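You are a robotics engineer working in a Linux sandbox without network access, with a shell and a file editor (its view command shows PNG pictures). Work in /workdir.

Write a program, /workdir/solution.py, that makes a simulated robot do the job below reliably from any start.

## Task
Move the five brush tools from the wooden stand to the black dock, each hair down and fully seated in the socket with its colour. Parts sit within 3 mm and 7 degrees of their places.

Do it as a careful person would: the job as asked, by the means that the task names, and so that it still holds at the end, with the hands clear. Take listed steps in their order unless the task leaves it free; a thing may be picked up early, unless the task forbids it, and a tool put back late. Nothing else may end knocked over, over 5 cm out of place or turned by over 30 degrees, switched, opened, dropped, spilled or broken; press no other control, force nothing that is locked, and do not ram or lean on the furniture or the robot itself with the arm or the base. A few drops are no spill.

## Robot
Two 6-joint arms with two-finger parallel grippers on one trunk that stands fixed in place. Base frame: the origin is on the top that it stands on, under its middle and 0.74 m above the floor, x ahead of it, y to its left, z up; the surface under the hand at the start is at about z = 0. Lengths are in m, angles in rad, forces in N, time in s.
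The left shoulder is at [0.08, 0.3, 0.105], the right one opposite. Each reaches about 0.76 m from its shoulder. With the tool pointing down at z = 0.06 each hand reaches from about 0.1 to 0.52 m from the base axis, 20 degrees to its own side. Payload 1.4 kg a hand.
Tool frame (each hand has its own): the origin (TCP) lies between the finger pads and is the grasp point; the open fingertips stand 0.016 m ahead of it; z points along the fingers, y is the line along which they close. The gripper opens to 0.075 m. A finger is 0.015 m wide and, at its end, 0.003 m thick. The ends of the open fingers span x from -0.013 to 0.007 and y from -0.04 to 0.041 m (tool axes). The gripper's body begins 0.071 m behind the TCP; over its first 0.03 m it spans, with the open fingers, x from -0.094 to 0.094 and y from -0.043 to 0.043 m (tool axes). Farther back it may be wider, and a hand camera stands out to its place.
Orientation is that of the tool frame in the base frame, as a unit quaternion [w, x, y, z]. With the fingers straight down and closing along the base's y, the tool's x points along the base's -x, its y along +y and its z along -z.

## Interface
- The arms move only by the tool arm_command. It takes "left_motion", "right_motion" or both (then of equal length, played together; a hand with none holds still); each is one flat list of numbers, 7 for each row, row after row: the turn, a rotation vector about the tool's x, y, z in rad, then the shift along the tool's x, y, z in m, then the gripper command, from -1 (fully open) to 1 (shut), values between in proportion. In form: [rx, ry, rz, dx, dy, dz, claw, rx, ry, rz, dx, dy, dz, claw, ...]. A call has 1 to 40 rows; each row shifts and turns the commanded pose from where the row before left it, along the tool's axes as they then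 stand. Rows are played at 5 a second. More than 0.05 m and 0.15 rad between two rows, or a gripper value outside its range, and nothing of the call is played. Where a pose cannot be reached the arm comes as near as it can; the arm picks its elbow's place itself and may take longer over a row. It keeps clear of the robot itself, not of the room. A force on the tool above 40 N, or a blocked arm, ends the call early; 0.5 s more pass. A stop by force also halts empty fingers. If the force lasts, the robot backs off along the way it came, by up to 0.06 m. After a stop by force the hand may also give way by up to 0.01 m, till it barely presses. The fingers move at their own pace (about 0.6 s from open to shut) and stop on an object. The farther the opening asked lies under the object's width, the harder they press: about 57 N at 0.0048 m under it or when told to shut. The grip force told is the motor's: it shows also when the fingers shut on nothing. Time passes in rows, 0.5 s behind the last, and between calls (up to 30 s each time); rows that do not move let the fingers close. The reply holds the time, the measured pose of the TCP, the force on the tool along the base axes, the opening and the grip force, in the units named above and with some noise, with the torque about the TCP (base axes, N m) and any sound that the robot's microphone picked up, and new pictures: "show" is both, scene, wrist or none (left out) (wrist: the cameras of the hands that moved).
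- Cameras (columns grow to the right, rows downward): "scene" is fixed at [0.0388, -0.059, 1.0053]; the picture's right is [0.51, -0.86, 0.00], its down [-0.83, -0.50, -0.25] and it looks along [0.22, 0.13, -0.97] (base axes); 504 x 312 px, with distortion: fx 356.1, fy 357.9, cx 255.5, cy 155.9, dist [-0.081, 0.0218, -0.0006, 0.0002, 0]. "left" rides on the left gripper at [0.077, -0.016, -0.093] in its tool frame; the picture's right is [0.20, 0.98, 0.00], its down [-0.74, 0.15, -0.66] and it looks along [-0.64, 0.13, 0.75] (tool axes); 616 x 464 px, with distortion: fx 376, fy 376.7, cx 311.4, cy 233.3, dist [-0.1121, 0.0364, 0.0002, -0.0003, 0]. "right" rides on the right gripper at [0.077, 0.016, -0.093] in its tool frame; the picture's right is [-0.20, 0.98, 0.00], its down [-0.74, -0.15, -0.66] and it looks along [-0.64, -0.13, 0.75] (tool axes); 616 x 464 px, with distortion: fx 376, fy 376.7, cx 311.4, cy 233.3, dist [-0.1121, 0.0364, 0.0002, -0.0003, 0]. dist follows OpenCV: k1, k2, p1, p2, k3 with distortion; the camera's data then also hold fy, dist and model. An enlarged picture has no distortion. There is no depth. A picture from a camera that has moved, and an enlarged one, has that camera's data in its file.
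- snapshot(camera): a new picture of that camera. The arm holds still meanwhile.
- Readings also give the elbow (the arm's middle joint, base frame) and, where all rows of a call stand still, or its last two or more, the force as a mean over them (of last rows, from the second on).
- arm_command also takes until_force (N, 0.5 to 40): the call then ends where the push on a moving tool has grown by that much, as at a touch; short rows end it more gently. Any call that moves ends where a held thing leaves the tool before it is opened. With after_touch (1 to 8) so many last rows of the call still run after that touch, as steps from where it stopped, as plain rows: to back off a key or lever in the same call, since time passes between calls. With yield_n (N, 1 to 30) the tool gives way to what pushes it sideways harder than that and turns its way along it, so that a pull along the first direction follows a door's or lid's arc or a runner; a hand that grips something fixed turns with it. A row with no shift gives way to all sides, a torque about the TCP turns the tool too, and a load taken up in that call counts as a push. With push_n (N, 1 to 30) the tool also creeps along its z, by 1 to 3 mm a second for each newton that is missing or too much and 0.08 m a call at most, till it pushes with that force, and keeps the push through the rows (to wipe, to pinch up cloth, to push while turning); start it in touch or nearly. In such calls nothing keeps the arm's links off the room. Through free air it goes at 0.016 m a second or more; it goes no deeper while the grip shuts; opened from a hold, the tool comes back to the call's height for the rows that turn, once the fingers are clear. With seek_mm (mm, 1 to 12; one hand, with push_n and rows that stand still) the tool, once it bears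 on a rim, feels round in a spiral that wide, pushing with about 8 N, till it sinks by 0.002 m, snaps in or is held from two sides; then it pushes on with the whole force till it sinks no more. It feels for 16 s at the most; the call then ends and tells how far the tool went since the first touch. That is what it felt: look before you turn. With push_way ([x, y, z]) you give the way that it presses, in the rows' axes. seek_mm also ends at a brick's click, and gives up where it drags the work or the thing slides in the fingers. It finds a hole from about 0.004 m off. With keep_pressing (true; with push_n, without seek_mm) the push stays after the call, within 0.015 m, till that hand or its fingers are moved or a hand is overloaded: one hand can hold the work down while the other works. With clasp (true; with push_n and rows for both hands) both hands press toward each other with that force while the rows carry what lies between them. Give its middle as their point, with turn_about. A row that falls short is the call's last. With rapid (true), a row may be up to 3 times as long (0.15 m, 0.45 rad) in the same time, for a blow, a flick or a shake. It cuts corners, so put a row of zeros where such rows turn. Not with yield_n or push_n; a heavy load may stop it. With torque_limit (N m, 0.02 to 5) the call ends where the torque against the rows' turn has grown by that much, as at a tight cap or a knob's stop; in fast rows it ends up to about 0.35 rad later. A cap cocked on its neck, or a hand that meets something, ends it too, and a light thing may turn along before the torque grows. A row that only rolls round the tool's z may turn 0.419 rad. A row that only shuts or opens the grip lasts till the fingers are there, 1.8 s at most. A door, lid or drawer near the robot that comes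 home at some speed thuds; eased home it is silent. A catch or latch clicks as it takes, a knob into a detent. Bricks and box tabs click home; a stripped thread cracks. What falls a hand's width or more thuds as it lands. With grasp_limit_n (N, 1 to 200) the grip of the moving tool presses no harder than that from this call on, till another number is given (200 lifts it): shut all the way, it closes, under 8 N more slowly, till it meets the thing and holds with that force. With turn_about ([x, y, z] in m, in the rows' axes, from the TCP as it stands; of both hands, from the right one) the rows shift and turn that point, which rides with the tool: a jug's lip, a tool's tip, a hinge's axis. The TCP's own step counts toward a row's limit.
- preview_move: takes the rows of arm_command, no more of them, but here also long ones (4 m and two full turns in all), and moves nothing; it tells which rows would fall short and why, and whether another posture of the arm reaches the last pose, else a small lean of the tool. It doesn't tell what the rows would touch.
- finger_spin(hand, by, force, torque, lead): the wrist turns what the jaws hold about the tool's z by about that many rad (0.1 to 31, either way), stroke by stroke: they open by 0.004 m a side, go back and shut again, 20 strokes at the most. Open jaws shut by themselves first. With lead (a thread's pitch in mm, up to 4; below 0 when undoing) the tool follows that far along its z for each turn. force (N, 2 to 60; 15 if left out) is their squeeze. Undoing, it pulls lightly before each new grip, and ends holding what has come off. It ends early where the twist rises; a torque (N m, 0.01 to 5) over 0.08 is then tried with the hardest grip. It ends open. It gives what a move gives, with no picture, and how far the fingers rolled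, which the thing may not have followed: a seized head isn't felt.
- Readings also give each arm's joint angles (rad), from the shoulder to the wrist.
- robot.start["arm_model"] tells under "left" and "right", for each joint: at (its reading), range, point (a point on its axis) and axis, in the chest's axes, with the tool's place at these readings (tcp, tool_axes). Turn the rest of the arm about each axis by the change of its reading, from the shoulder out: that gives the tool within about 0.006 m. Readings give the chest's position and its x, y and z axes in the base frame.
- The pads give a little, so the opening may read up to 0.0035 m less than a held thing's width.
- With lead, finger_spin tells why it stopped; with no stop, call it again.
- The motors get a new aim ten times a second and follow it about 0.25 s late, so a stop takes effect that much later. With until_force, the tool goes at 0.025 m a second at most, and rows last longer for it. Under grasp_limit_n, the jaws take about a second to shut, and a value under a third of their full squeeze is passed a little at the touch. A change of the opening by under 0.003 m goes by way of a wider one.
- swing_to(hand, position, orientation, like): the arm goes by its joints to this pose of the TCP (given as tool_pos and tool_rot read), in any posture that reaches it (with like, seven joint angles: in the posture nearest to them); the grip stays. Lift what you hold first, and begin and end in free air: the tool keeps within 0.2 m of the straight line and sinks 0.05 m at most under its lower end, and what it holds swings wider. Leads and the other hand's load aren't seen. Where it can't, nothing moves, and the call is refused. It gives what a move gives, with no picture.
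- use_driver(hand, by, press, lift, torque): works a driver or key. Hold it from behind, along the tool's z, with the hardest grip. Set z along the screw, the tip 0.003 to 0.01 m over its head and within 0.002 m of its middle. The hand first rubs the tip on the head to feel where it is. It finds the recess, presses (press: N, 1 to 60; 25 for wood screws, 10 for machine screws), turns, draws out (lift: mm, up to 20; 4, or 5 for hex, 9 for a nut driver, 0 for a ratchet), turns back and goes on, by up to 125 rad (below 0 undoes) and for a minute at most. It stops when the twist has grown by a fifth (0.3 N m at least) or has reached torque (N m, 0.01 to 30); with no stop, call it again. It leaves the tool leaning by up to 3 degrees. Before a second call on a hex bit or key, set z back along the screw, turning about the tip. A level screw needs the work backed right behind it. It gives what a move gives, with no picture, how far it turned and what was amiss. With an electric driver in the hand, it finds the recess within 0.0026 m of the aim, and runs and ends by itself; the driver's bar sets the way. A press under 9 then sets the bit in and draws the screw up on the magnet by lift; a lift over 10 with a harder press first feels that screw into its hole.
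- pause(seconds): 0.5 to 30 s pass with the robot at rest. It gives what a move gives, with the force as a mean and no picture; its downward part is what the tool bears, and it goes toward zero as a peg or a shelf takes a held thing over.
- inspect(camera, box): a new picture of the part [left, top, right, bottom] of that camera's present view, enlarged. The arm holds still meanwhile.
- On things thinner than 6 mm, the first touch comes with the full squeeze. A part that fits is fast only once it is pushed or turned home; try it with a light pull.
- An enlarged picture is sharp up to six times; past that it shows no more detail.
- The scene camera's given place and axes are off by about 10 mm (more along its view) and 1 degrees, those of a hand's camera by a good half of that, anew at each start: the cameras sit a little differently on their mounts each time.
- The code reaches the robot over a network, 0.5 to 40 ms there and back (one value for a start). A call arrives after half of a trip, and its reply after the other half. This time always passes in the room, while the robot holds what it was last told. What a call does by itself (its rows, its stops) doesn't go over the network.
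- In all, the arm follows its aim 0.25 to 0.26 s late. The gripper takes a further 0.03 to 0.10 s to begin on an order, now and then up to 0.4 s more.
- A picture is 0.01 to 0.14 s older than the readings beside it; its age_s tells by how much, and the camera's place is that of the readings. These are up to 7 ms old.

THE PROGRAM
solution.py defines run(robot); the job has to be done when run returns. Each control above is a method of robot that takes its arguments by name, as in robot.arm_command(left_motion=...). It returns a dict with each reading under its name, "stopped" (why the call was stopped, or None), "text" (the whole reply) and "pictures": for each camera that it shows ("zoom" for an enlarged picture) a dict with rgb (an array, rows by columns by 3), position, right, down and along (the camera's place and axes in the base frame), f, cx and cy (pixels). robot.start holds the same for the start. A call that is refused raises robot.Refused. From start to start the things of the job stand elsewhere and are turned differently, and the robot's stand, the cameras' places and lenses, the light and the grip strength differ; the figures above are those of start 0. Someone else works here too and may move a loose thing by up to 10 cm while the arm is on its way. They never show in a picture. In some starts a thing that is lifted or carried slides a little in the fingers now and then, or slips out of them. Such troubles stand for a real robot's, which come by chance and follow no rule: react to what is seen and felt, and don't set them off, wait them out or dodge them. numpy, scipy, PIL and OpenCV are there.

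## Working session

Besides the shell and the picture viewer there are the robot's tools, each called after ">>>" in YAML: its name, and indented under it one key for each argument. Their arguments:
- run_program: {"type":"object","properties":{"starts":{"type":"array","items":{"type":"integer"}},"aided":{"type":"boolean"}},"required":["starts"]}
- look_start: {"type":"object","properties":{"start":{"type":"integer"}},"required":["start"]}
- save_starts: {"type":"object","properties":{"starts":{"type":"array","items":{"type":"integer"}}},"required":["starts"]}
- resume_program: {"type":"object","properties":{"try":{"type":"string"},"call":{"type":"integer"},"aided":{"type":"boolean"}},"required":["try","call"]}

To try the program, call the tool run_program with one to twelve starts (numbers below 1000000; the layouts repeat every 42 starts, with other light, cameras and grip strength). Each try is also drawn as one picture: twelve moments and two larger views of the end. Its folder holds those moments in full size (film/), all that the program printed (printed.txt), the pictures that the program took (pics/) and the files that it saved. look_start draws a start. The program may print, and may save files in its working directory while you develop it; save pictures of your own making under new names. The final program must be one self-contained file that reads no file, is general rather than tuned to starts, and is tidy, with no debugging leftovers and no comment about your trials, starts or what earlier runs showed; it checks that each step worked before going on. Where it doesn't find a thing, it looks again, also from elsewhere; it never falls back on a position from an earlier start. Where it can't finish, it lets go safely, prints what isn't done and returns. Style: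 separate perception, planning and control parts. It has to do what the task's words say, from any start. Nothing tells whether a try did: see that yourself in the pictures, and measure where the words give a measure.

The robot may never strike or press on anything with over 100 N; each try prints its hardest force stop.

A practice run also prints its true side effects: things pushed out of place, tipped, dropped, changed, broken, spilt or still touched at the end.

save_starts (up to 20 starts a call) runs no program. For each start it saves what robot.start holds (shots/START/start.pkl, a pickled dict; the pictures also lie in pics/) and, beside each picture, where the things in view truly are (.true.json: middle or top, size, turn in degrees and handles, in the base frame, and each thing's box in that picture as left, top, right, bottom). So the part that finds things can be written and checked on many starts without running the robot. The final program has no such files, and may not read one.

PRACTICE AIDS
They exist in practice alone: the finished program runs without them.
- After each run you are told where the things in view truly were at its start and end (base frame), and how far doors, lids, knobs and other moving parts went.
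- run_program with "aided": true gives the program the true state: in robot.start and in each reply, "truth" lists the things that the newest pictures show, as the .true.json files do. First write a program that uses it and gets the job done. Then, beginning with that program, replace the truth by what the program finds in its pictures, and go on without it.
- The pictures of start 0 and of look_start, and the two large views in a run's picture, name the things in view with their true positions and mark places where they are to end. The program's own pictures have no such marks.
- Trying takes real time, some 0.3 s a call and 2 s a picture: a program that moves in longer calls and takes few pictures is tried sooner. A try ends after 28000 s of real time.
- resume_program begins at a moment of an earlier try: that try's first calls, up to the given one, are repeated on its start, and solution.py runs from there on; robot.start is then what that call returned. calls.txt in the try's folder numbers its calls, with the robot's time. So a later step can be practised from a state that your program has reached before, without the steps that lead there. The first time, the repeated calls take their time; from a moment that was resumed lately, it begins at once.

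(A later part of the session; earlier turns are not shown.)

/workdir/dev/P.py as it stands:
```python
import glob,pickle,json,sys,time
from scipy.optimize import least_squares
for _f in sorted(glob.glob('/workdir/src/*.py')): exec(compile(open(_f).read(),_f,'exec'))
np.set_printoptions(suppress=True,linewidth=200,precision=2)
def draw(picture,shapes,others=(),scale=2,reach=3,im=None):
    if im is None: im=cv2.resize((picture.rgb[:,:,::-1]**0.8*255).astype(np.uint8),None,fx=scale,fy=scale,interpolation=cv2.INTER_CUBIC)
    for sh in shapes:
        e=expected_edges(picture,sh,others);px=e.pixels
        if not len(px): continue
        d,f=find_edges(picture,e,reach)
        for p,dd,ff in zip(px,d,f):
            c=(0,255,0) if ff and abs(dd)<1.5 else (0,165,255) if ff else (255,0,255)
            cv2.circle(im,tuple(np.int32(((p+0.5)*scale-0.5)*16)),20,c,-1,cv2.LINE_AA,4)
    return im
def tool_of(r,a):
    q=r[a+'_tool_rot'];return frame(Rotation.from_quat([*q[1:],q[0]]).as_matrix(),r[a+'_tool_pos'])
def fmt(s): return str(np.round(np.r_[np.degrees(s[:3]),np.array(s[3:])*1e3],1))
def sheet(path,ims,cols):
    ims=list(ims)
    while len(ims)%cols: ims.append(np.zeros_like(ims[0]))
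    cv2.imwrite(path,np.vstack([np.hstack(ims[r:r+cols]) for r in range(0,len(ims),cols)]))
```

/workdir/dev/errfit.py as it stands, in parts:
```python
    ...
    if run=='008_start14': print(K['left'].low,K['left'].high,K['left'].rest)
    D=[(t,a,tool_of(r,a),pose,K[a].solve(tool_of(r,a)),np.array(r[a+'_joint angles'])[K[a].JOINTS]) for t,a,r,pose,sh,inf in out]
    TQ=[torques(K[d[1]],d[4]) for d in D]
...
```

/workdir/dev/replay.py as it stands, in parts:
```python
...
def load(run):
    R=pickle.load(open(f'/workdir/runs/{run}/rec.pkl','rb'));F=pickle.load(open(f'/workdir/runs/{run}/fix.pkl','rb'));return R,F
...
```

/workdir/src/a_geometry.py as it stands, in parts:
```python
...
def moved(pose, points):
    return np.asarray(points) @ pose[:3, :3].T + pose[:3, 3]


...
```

View /workdir/tmp/v.png

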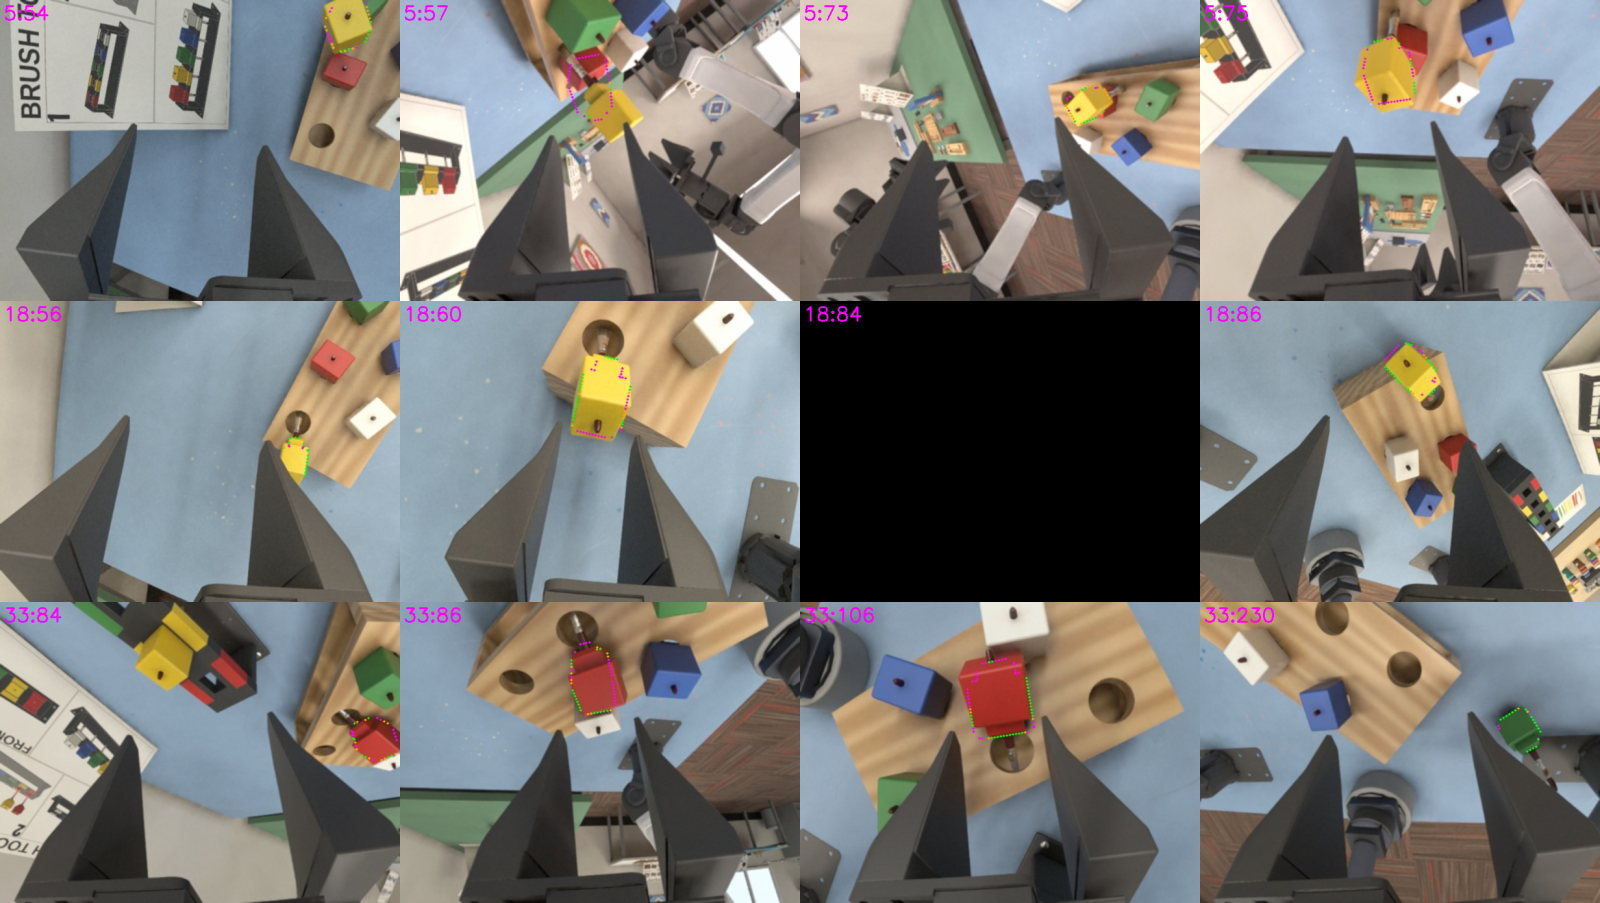

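```bash
cd /workdir/dev; python - <<'EOF'
from P import *
for s,ns in((20,(108,110,112,131)),(18,(191,217,349,353,367)),(5,(512,))):
    r=pickle.load(open('/workdir/runs/024_start%d/rec.pkl'%s,'rb'))
    for n in ns:
        name,k,x=r[n];a='left' if 'left_motion' in k else 'right';T=tool_of(x,a);t=x['text']
        print(s,n,a,len(k[a+'_motion'])//7,'tcp',np.round(T[:3,3]*1e3),'z',T[:3,2],'cam',np.round(moved(T,MOUNTS[a][:3,3])*1e3),'wr',np.round(moved(T,(-.044,0,-.166))*1e3),np.array(x[a+'_joint angles']),t[t.index('arm can:')+8:][:110].split('\n')[0] if 'arm can:' in t else '')
EOF
tail -12 ../runs/024_start18/dbg.txt | grep -v "^ *[~^]" | cut -c1-150; grep -E "^\[(8[4-9]|9[0-2]) " ../runs/024_start20/dbg.txt | grep -E "loose \[|play" | cut -c1-140 | tail -6;  grep -E "^\[2(3[89]|4[0-7]) " ../runs/024_start5/dbg.txt | grep -E "loose \[|play|spot" | cut -c1-140 | tail -7
```

```text
20 108 left 7 tcp [164. 230. 104.] z [-0.23  0.05 -0.97] cam [109. 214. 212.] wr [245. 220. 256.] [ 0.41 -0.2   0.    2.15  1.42  1.53  0.34] 
20 110 left 27 tcp [163. 228. 113.] z [-0.22  0.02 -0.98] cam [107. 217. 221.] wr [242. 221. 266.] [ 0.41 -0.22  0.    2.13  1.44  1.5   0.32]  row 2 (row 2: joint 4 at its end (1 is at the shoulder); short by 0.01 m and 0.052 rad)
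20 112 left 27 tcp [150. 228. 126.] z [-0.26 -0.01 -0.97] cam [ 98. 219. 237.] wr [236. 225. 275.] [ 0.4  -0.24  0.    2.11  1.52  1.46  0.3 ]  row 2 (row 2: joint 4 at its end (1 is at the shoulder); short by 0.01 m and 0.052 rad)
20 131 left 4 tcp [354. 257. 100.] z [ 0.27 -0.88 -0.39] cam [299. 361.  66.] wr [317. 388. 205.] [-0.33  0.08  0.    2.09  1.04  0.4  -1.57] 
18 191 right 2 tcp [ 224. -408.   27.] z [ 0.08 -0.18 -0.98] cam [ 188. -320.  103.] wr [ 236. -414.  199.] [-0.57 -0.22  0.    2.4   0.8   1.68  0.39] 
18 217 right 40 tcp [ 164. -318.   92.] z [-0.14 -0.35 -0.93] cam [ 106. -314.  199.] wr [ 222. -237.  232.] [ 0.37 -0.28  0.    2.31  1.38  1.85 -0.22]  row 32 (row 32: the arm would meet the robot's body; short by 0.005 m and 0.017 rad)
18 349 right 11 tcp [ 212. -436.  153.] z [ 0.  -0.6 -0.8] cam [ 192. -441.  273.] wr [ 213. -301.  259.] [-0.01 -0.47  0.    2.31  1.29  2.22 -1.54] 
18 353 right 6 tcp [ 224. -369.   50.] z [ 0.02 -0.71 -0.71] cam [ 204. -358.  170.] wr [ 222. -221.  136.] [ 0.46 -0.01  0.    2.53  1.02  2.27 -0.95] 
18 367 right 2 tcp [ 229. -355.   32.] z [ 0.06 -0.65 -0.76] cam [ 208. -354.  152.] wr [ 218. -214.  129.] [ 0.5  -0.01  0.    2.56  0.92  2.21 -0.99] 
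5 512 right 2 tcp [ 207. -411.   32.] z [ 0.03 -0.   -1.  ] cam [ 131. -381.  123.] wr [ 245. -420.  199.] [-0.57 -0.13  0.    2.33  0.93  1.55 -0.38] 
  File "/workdir/src/i_lookout.py", line 30, in look_at
    pose = next(itertools.islice(viewpoints(arm.kinematics, arm.view(), points, arm.tip, others), choice, None), None)
  File "/workdir/src/g_paths.py", line 91, in viewpoints
    framed = ramp(sampled(free, view.project((points - poses[:, None, :3, 3]) @ poses[:, :3, :3])), 0, 40)
  File "/workdir/src/c_vision.py", line 29, in sampled
    return cv2.remap(image, pixels.astype(np.float32), None, cv2.INTER_LINEAR)
cv2.error: OpenCV(4.12.0) /io/opencv/modules/imgproc/src/imgwarp.cpp:1703: error: (-215:Assertion failed) !_map1.empty() in function 'remap'


[87 193]     play l 1 z 0.0647 lag [-0.2  0.2 -0.1 -1.  -1.7 -0.3] [-0.6, -0.2, -0.5] 0.054 
[88 193]   loose [0.1101, 0.2365, 0.0153] [([0.109, 0.234, 0.014], 90, -94.0)]
[89 195]     play l 2 z 0.0309 lag [ 0.  -0.3  0.  -1.5 -1.7 -0.9] [-0.5, -0.6, 0.3] 0.054 {'until_force': 15.0}
[90 196]     play l 1 z 0.0308 lag [-0.2 -0.1 -0.1 -2.1 -1.7 -1.6] [0.2, -0.6, -0.8] 0.054 
[91 197]     play l 3 z 0.0315 lag [-0.2  0.1 -0.2 -0.9 -0.9 -0.9] [0.1, 1.4, 0.8] 0.038 
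[92 199]     play l 3 z 0.0315 lag [-0.2  0.1 -0.2 -0.9 -1.  -0.9] [1.0, 0.0, -0.5] 0.05 
[241 717]     play r 3 z 0.0636 lag [ 0.   0.1  0.  -1.2 -1.2 -0.3] [-0.3, 0.7, -0.3] 0.054 {'until_force': 15.0}
[242 718]     play r 1 z 0.0638 lag [ 0.1  0.3  0.1 -1.3 -1.2 -0.3] [0.7, -0.2, 0.4] 0.054 
[243 718]   loose [0.1848, -0.3946, 0.0138] [([0.188, -0.396, 0.014], 90, 79.0)]
[244 720]     play r 2 z 0.0300 lag [ 0.5 -0.1 -0.3 -1.6 -0.2  0.1] [0.4, -0.6, 0.9] 0.054 {'until_force': 15.0}
[245 720]     play r 1 z 0.0302 lag [ 0.5 -0.2 -0.2 -1.4  0.   0.3] [-1.6, -0.1, 0.3] 0.054 
[246 722]     play r 3 z 0.0302 lag [ 0.1 -0.2 -0.2 -0.6 -0.1  0.3] [-0.5, -0.9, 1.3] 0.038 
[247 723]     play r 3 z 0.0302 lag [ 0.1 -0.2 -0.2 -0.6 -0.2  0.3] [0.0, 0.0, 0.3] 0.05 
```

```bash
cd /workdir; ls; wc -l src/*.py; ls runs | tail -30; cat src/0_head.py src/a_geometry.py src/b_shapes.py
```

```text
dev
pics
runs
shots
solution.py
src
start0
tmp
   13 src/0_head.py
  188 src/a_geometry.py
  216 src/b_shapes.py
  241 src/c_vision.py
   93 src/d_finding.py
   78 src/d_lost.py
  118 src/e_world.py
  141 src/f_planning.py
  104 src/f_rescue.py
  126 src/g_paths.py
  166 src/h_arm.py
  164 src/i_lookout.py
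  196 src/j_job.py
 1844 total
014_start4
015_start1
015_start10
015_start11
015_start12
015_start14
015_start7
015_start8
015_start9
016_start11
016_start13
016_start16
016_start17
016_start20
016_start23
017_start127
017_start137
018_start137
019_start137
020_start11
020_start3
021_start11
022_start11
023_start11
024_start11
024_start18
024_start20
024_start27
024_start33
024_start5
"""Moves the five brush tools from the wooden stand into the dock's sockets of their colours."""

import contextlib
import copy
import itertools
import math
from collections import namedtuple

import cv2
import numpy as np
from scipy.optimize import linear_sum_assignment
from scipy.spatial.transform import Rotation

# ---------------------------------------------------------------- geometry

def rotation(vector):
    """Rotation matrix of a rotation vector."""
    return cv2.Rodrigues(np.asarray(vector, float))[0]


def rotation_vector(matrix):
    return Rotation.from_matrix(matrix[:3, :3]).as_rotvec()


def frame(rot=None, place=(0, 0, 0)):
    pose = np.eye(4)
    if rot is not None:
        pose[:3, :3] = rot
    pose[:3, 3] = place
    return pose


def upright(place, yaw):
    return frame(rotation([0, 0, yaw]), place)


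def inverse(pose):
    return frame(pose[:3, :3].T, -pose[:3, :3].T @ pose[:3, 3])


def moved(pose, points):
    return np.asarray(points) @ pose[:3, :3].T + pose[:3, 3]


def shifted(pose, shift):
    return frame(pose[:3, :3], pose[:3, 3] + shift)


def raised(pose, height):
    return shifted(pose, [0, 0, height])


def backed(tool, distance):
    """The tool drawn back along its fingers."""
    return shifted(tool, -distance * tool[:3, 2])


def nudged(pose, step):
    """The pose turned by step[:3] and shifted by step[3:], in its own axes."""
    return pose @ frame(rotation(step[:3]), step[3:])


def turned(pose, vector, pivot):
    """The pose turned by a rotation vector in base axes about a point."""
    rot = rotation(vector)
    return frame(rot, pivot - rot @ pivot) @ pose


def offset(start, end):
    """The step that nudges start into end."""
    relative = inverse(start) @ end
    return np.r_[rotation_vector(relative), relative[:3, 3]]


def gap(one, other):
    """Distance and angle between two poses."""
    step = offset(one, other)
    return np.linalg.norm(step[3:]), np.linalg.norm(step[:3])


def yaw_of(pose):
    return math.atan2(pose[1, 0], pose[0, 0])


def lean_of(pose):
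    return math.acos(min(1.0, pose[2, 2]))


def wrapped(angle, period=2 * math.pi):
    return (angle + period / 2) % period - period / 2


def hand_pose(place, heading, tilt):
    """Fingers down, leaning by tilt so that they point toward the heading."""
    return frame(rotation([0, 0, heading]) @ rotation([0, -tilt, 0]) @ np.diag([-1.0, 1, -1]), place)


def heading_of(tool):
    """The level direction away from the hand's camera, across the line along which the fingers close."""
    return np.cross(tool[:3, 1], (0, 0, 1))


class Kinematics:
    """One arm: a base yaw, three parallel pitch joints, a side lean and a roll.

    It truly stands off its readings by self.errors: six of the joints, then a turn and a shift of its base.
    """

    JOINTS = [0, 1, 3, 4, 5, 6]

    def __init__(self, model, chest):
        self.rest = np.array(model["at"])[self.JOINTS]
        self.low, self.high = np.array(model["range"])[self.JOINTS].T
        self.points = np.array(model["point"])[self.JOINTS] + chest
        self.axes = np.array(model["axis"])[self.JOINTS]
        self.axes /= np.linalg.norm(self.axes, axis=1)[:, None]
        self.twists = np.zeros((6, 4, 4))
        self.twists[:, :3, :3] = np.cross(np.eye(3), self.axes[:, None])
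        self.twists[:, :3, 3] = np.cross(self.points, self.axes)
        left, _, right = np.linalg.svd(np.array(model["tool_axes"]).T)
        self.tool = frame(left @ right, np.array(model["tcp"]) + chest)
        self.base = self.points[0]
        self.wrist = self.points[5] + self.axes[5] * ((self.points[4] - self.points[5]) @ self.axes[5])
        self.wrist_in_tool = moved(inverse(self.tool), self.wrist)
        self.shoulder = (np.linalg.norm((self.points[1] - self.base)[:2]), self.points[1][2])
        self.lengths = np.linalg.norm(np.diff([*self.points[1:4], self.wrist], axis=0), axis=1)
        self.signs = np.sign([self.axes[0][2], *self.axes[1:4, 1], self.axes[4][0], -self.axes[5][2]])
        self.zero = self.rest - self.signs * self._angles(self.tool)
        self.calibrate(np.zeros(12))

    def calibrate(self, errors):
        self.errors, self.into = errors, inverse(self.footing(errors))

    def footing(self, errors):
        return shifted(turned(np.eye(4), errors[6:9], self.base), errors[9:])

    def _angles(self, pose):
        wrist = pose[:3, :3] @ self.wrist_in_tool + pose[:3, 3]
        dx, dy = wrist[0] - self.base[0], wrist[1] - self.base[1]
        yaw = math.atan2(dy, dx)
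        cos, sin = math.cos(yaw), math.sin(yaw)
        rot = np.array([[cos, sin, 0], [-sin, cos, 0], [0, 0, 1]]) @ pose[:3, :3]
        pitch = math.atan2(rot[0, 2], -rot[2, 2])
        side = math.asin(max(-1.0, min(1.0, rot[1, 2])))
        roll = math.atan2(rot[1, 0], rot[1, 1])
        upper, fore, last = self.lengths
        out = math.hypot(dx, dy) - self.shoulder[0] - last * math.sin(pitch)
        up = wrist[2] - self.shoulder[1] + last * math.cos(pitch)
        bend = (out * out + up * up - upper * upper - fore * fore) / (2 * upper * fore)
        if abs(bend) > 1:
            return None
        bend = math.acos(bend)
        rise = math.atan2(up, out) + math.atan2(fore * math.sin(bend), upper + fore * math.cos(bend))
        return np.array([yaw, -rise, bend, rise - bend - pitch, side, roll])

    def solve(self, pose):
        """Joint angles of a pose, regardless of their limits; None beyond the arm's length."""
        angles = self._angles(pose)
        return None if angles is None else self.zero + self.signs * angles

    def pose_at(self, joints):
        """The tool's pose at these joint angles, or its poses at many sets of them."""
        pose = np.eye(4)
        for twist, turn in zip(self.twists, (joints - self.rest).T[..., None, None]):
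            pose = pose @ (np.eye(4) + np.sin(turn) * twist + (1 - np.cos(turn)) * (twist @ twist))
        return pose @ self.tool

    def true_pose(self, joints, errors=None):
        """Where the tool truly is at these joint readings."""
        errors = self.errors if errors is None else errors
        return self.footing(errors) @ self.pose_at(joints + errors[:6])

    def joints_for(self, pose):
        """What the joints read when the tool truly is at the pose."""
        joints = self.solve(self.into @ pose)
        return None if joints is None else joints - self.errors[:6]

    def wrist_room(self, x, y):
        """How far a wrist at this place keeps from its own base, the robot's pole and the line between them."""
        return np.minimum(np.minimum(np.hypot(x - self.base[0], y - self.base[1]) - 0.035, np.hypot(x, y) - 0.085), x - 0.05)

    def margin(self, pose):
        """How far, in rad, a true pose keeps from the joint limits, a stretched elbow and a cramped wrist."""
        joints = self.joints_for(pose)
        if joints is None:
            return -1.0
        bend = (joints[2] + self.errors[2] - self.zero[2]) * self.signs[2]
        room = self.wrist_room(*moved(pose, self.wrist_in_tool)[:2])
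        return min((joints - self.low).min(), (self.high - joints).min(), (bend - 0.3) / 2.5, 3 * room)

    def bearing(self, point):
        return math.atan2(point[1] - self.base[1], point[0] - self.base[0])

    def within_reach(self, pose, pivot, margin, most):
        """The pose, leaning back toward the arm's base about pivot by as little as gives it this margin."""
        bearing = self.bearing(pivot)
        for lean in np.arange(0, most + 1e-6, 0.015):
            leaning = turned(pose, [lean * math.sin(bearing), -lean * math.cos(bearing), 0], pivot)
            if self.margin(leaning) >= margin:
                return leaning
        return None
# ---------------------------------------------------------------- shapes of the things

COLOURS = ("red", "yellow", "green", "blue", "white")
SURFACES = COLOURS + ("paint", "wood", "not wood", "dark", "any")

# A brush's frame lies under the middle of its block, x along the long side. The frames of the
# stand and the dock lie in the middle of their top faces, x along the long side.
BLOCK = (0.036, 0.028, 0.034)
TENON = (0.024, 0.016, 0.012)
BLOCK_MIDDLE = np.array([0, 0, BLOCK[2] / 2])
KNOB = 0.0036
KNOB_TOP = 0.0414
FERRULE_DROP = 0.0254
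BRUSH_DROP = 0.0635
SHAFT = 0.007

TOP = 0.082
STAND = (0.23, 0.12)
STAND_BOARD = 0.012
DOCK = (0.308, 0.056)
DOCK_PLATE = 0.012
DOCK_LEG = 0.008
DOCK_FOOT = (0.348, 0.069, 0.003)
SOCKET_PITCH = 0.058
LABEL = (0.040, 0.0128)
OPENINGS = {
    "stand": np.array([(-0.075, 0.032, 0), (0, 0.032, 0), (0.075, 0.032, 0), (-0.0375, -0.032, 0), (0.0375, -0.032, 0)]),
    "dock": np.array([(index * SOCKET_PITCH, 0, 0) for index in range(-2, 3)]),
}

FULL_OPENING = 0.075
# Outline of the finger on the +y side in tool axes, y counted from its inner face: up the inner
# edge, over the tip and down the outer edge.
FINGER_OUTLINE = np.array([
    (-0.0441, 0.0003, -0.0346), (-0.0075, -0.0003, 0.0134), (0.0030, 0.0, 0.0159),
    (0.0065, 0.0019, 0.0160), (0.0072, 0.0066, -0.0134), (0.0081, 0.0169, -0.0405)])
FINGER_ROOT = np.array([(0.009, 0.027, -0.058), (0.009, 0.0, -0.058), (-0.065, 0.0, -0.062), (-0.065, 0.027, -0.062)])
# Where the left hand's camera is meant to sit on its gripper; the right one is its mirror image.
LEFT_MOUNT = frame(Rotation.from_matrix(np.array([[0.202, 0.979, 0.0], [-0.739, 0.152, -0.657],
                                                  [-0.643, 0.133, 0.754]]).T).as_matrix(), (0.0775, -0.0161, -0.0932))
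MOUNTS = {"left": LEFT_MOUNT, "right": np.diag([1.0, -1, 1, 1]) @ LEFT_MOUNT @ np.diag([-1.0, 1, 1, 1])}


class Box:
    """A box of one surface, with edges rounded by some radius. Without a surface it only hides things."""

    def __init__(self, surface, size, middle, rounding=0.0, pose=None, outlined=True):
        self.surface, self.half, self.rounding, self.outlined = surface, np.array(size) / 2, rounding, outlined
        self.pose = frame(place=middle) if pose is None else pose @ frame(place=middle)
        self.into = inverse(self.pose)

    def placed(self, pose):
        return Box(self.surface, 2 * self.half, (0, 0, 0), self.rounding, pose @ self.pose, self.outlined)

    def corners(self):
        return moved(self.pose, np.array(list(itertools.product((-1, 1), repeat=3))) * self.half)

    def entry(self, eye, points):
        """Where the rays from eye to points enter the box, as a share of their length; else inf."""
        start = moved(self.into, eye)
        rays = moved(self.into, points) - start
        rays[np.abs(rays) < 1e-9] = 1e-9
        half = self.half - 0.4 * self.rounding
        one, other = (-half - start) / rays, (half - start) / rays
        near, far = np.minimum(one, other).max(axis=-1), np.maximum(one, other).min(axis=-1)
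        return np.where((near < far) & (far > 0), near, np.inf)

    def distance(self, points):
        """How far the points lie outside the box; below zero inside."""
        beyond = np.abs(moved(self.into, points)) - self.half
        return np.linalg.norm(np.maximum(beyond, 0), axis=-1) + np.minimum(beyond.max(axis=-1), 0)

    def outline(self, eye):
        """Its silhouette from eye, as (start, end, outward, surface) lines."""
        start = moved(self.into, eye)
        core = self.half - self.rounding
        for axis, one, other in itertools.product(range(3), (-1, 1), (-1, 1)):
            first, second = (axis + 1) % 3, (axis + 2) % 3
            if (one * start[first] > self.half[first]) == (other * start[second] > self.half[second]):
                continue
            corner, along = np.zeros(3), np.eye(3)[axis]
            corner[[first, second]] = one * core[first], other * core[second]
            outward = np.cross(along, corner - start)
            outward *= np.sign(outward @ corner) / np.linalg.norm(outward)
            corner += self.rounding * outward
            yield (moved(self.pose, corner - core[axis] * along), moved(self.pose, corner + core[axis] * along),
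                   self.pose[:3, :3] @ outward, self.surface)


TABLE = Box(None, (3, 3, 0.1), (0, 0, -0.05))


class Shape:
    """What a camera sees of a thing: boxes, lines drawn on their faces, and spots of known surface."""

    def __init__(self, boxes=(), lines=(), spots=()):
        self.boxes, self.lines, self.spots = list(boxes), list(lines), list(spots)

    def placed(self, pose):
        rot = pose[:3, :3]
        return Shape([box.placed(pose) for box in self.boxes],
                     [(moved(pose, start), moved(pose, end), rot @ outward, surface, rot @ normal)
                      for start, end, outward, surface, normal in self.lines],
                     [(moved(pose, point), surface) for point, surface in self.spots])

    def __add__(self, other):
        return Shape(self.boxes + other.boxes, self.lines + other.lines, self.spots + other.spots)

    def edges(self, eye):
        """Lines to be expected from eye, as (start, end, outward, surface)."""
        for box in self.boxes:
            if box.surface and box.outlined:
                yield from box.outline(eye)
        for start, end, outward, surface, normal in self.lines:
            sight = eye - start
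            if sight @ normal > 0.15 * np.linalg.norm(sight):
                yield start, end, outward, surface


def block_shape(colour):
    """A brush as far as it shows when it sits in a hole or socket."""
    spots = [(np.array([x, y, z]), colour) for x in (-0.012, 0.012) for y in (-0.009, 0.009) for z in (0.012, 0.028)]
    return Shape([Box(colour, BLOCK, (0, 0, BLOCK[2] / 2), 0.002)], spots=spots)


def head_shape(colour):
    """A brush's block with the tenon under it."""
    return block_shape(colour) + Shape([Box(colour, np.add(TENON, (0, 0, 0.006)), (0, 0, 0.003 - TENON[2] / 2), 0.0025)])


def brush_shape(colour):
    shaft = Box(None, (SHAFT, SHAFT, BRUSH_DROP - TENON[2]), (0, 0, -(BRUSH_DROP + TENON[2]) / 2))
    return head_shape(colour) + Shape([shaft])


def held_shape(colour, eye):
    """A brush with the lines across it, from knob to hair, that tell how it leans toward or away from the eye."""
    axis = int(abs(eye[1]) > abs(eye[0]))
    front, across, up = np.sign(eye[axis]) * np.eye(3)[axis], np.eye(3)[1 - axis], np.eye(3)[2]
    half, lines = BLOCK[axis] / 2, []
    for forward, height, width in (
            (0, KNOB_TOP, 0.002), (KNOB / 2, BLOCK[2], 0.002), (0.0004 - half, BLOCK[2], 0.02),
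            (half - 0.0005, BLOCK[2] + 0.0003, 0.02), (half, 0.0008, 0.02),
            (TENON[axis] / 2 - 0.0007, 0.0003 - TENON[2], 0.01), (SHAFT / 2, -FERRULE_DROP, 0.003), (0, -BRUSH_DROP, 0.002)):
        middle = forward * front + height * up
        lines.append((middle - across * width / 2, middle + across * width / 2, up, "any", front))
    return head_shape(colour) + Shape(lines=lines)


def unknown_block_shape():
    """A block of any colour that may be turned any way."""
    spots = [(np.array([x, y, z]), "paint") for x in (-0.008, 0.008) for y in (-0.008, 0.008) for z in (0.012, 0.03)]
    return Shape([Box(None, (0.04, 0.04, BLOCK[2]), (0, 0, BLOCK[2] / 2))], spots=spots)


def stand_shape():
    length, width = STAND
    boxes = [Box("wood", (length, width, STAND_BOARD), (0, 0, z)) for z in (-STAND_BOARD / 2, STAND_BOARD / 2 - TOP)]
    boxes += [Box("wood", (STAND_BOARD, width, TOP), (side * (length - STAND_BOARD) / 2, 0, -TOP / 2))
              for side in (-1, 1)]
    spots = [(np.array([x, y, 0]), "wood") for x in np.linspace(-0.108, 0.108, 7) for y in (-0.054, 0, 0.054)]
    around = [(x, y) for x in np.linspace(-0.1, 0.1, 5) for y in (-0.073, 0.073)]
    around += [(x, y) for x in (-0.128, 0.128) for y in (-0.045, 0, 0.045)]
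    return Shape(boxes, spots=spots + [(np.array([x, y, 0]), "not wood") for x, y in around])


def dock_shape(colours):
    """The dock, with a label wrapped over the plate's rim on both sides of each socket."""
    length, width = DOCK
    boxes = [Box("dark", (length, width, DOCK_PLATE), (0, 0, -DOCK_PLATE / 2), outlined=False),
             Box("dark", DOCK_FOOT, (0, 0, DOCK_FOOT[2] / 2 - TOP))]
    boxes += [Box("dark", (DOCK_LEG, width, TOP), (side * (length - DOCK_LEG) / 2, 0, -TOP / 2)) for side in (-1, 1)]
    along, across, up = np.eye(3)
    cuts = [-length / 2, *(x + end * LABEL[0] / 2 for x in OPENINGS["dock"][:, 0] for end in (-1, 1)), length / 2]
    surfaces = ["dark", *(surface for colour in colours for surface in (colour, "dark"))]
    lines, spots = [], []
    for (start, end, surface), out in itertools.product(zip(cuts, cuts[1:], surfaces), (-across, across)):
        rim = np.outer((start, end), along) + out * width / 2
        inner, lower = rim - out * LABEL[1], rim - up * DOCK_PLATE
        lines += [(*lower, -up, surface, out), (*rim, out, surface, -out)]
        spots += [(point, surface) for point in np.linspace(*(rim + inner) / 2, 5)[1::2]]
        if surface != "dark":
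            lines.append((*inner, -out, surface, up))
            for corner, outward in enumerate((-along, along)):
                lines += [(inner[corner], rim[corner], outward, surface, up), (lower[corner], rim[corner], outward, surface, out)]
    spots += [(socket + side * along * SOCKET_PITCH / 3, "dark") for socket in OPENINGS["dock"] for side in (-1, 1)]
    return Shape(boxes, lines, spots)


def fingers_shape(opening, eye):
    """The outlines of both fingers, in tool axes, as the hand's camera at eye sees them."""
    lines = []
    for side in (-1, 1):
        outline = finger_corners(side, opening)[:len(FINGER_OUTLINE)]
        for start, end in zip(outline, outline[1:]):
            outward = np.cross(end - start, start - eye)
            outward *= np.sign(outward @ (start - outline.mean(axis=0))) / np.linalg.norm(outward)
            lines.append((start, end, outward, "dark", (eye - start) / np.linalg.norm(eye - start)))
    return Shape(lines=lines)


def finger_corners(side, opening):
    return (np.vstack([FINGER_OUTLINE, FINGER_ROOT]) + (0, opening / 2, 0)) * (1, side, 1)


def hand_spheres(mount, opening):
    """Middles (tool axes) and radii of spheres that cover the hand and some room around it."""
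    spheres = [(*mount[:3, 3], 0.024)]
    spheres += [(*point, 0.016) for point in np.linspace(mount[:3, 3], (0, 0, -0.1), 5)]
    spheres += [(x, y, -0.086, 0.024) for x in (-0.08, -0.04, 0) for y in (-0.03, 0, 0.03)]
    spheres += [(-0.044, 0, z, 0.05) for z in (-0.13, -0.17)]
    for side in (-1, 1):
        corners = finger_corners(side, opening)
        spheres += [(*point, 0.0025) for pair in zip(corners, corners[1:]) for point in np.linspace(*pair, 3, False)]
    spheres = np.array(spheres)
    return spheres[:, :3], spheres[:, 3]
```

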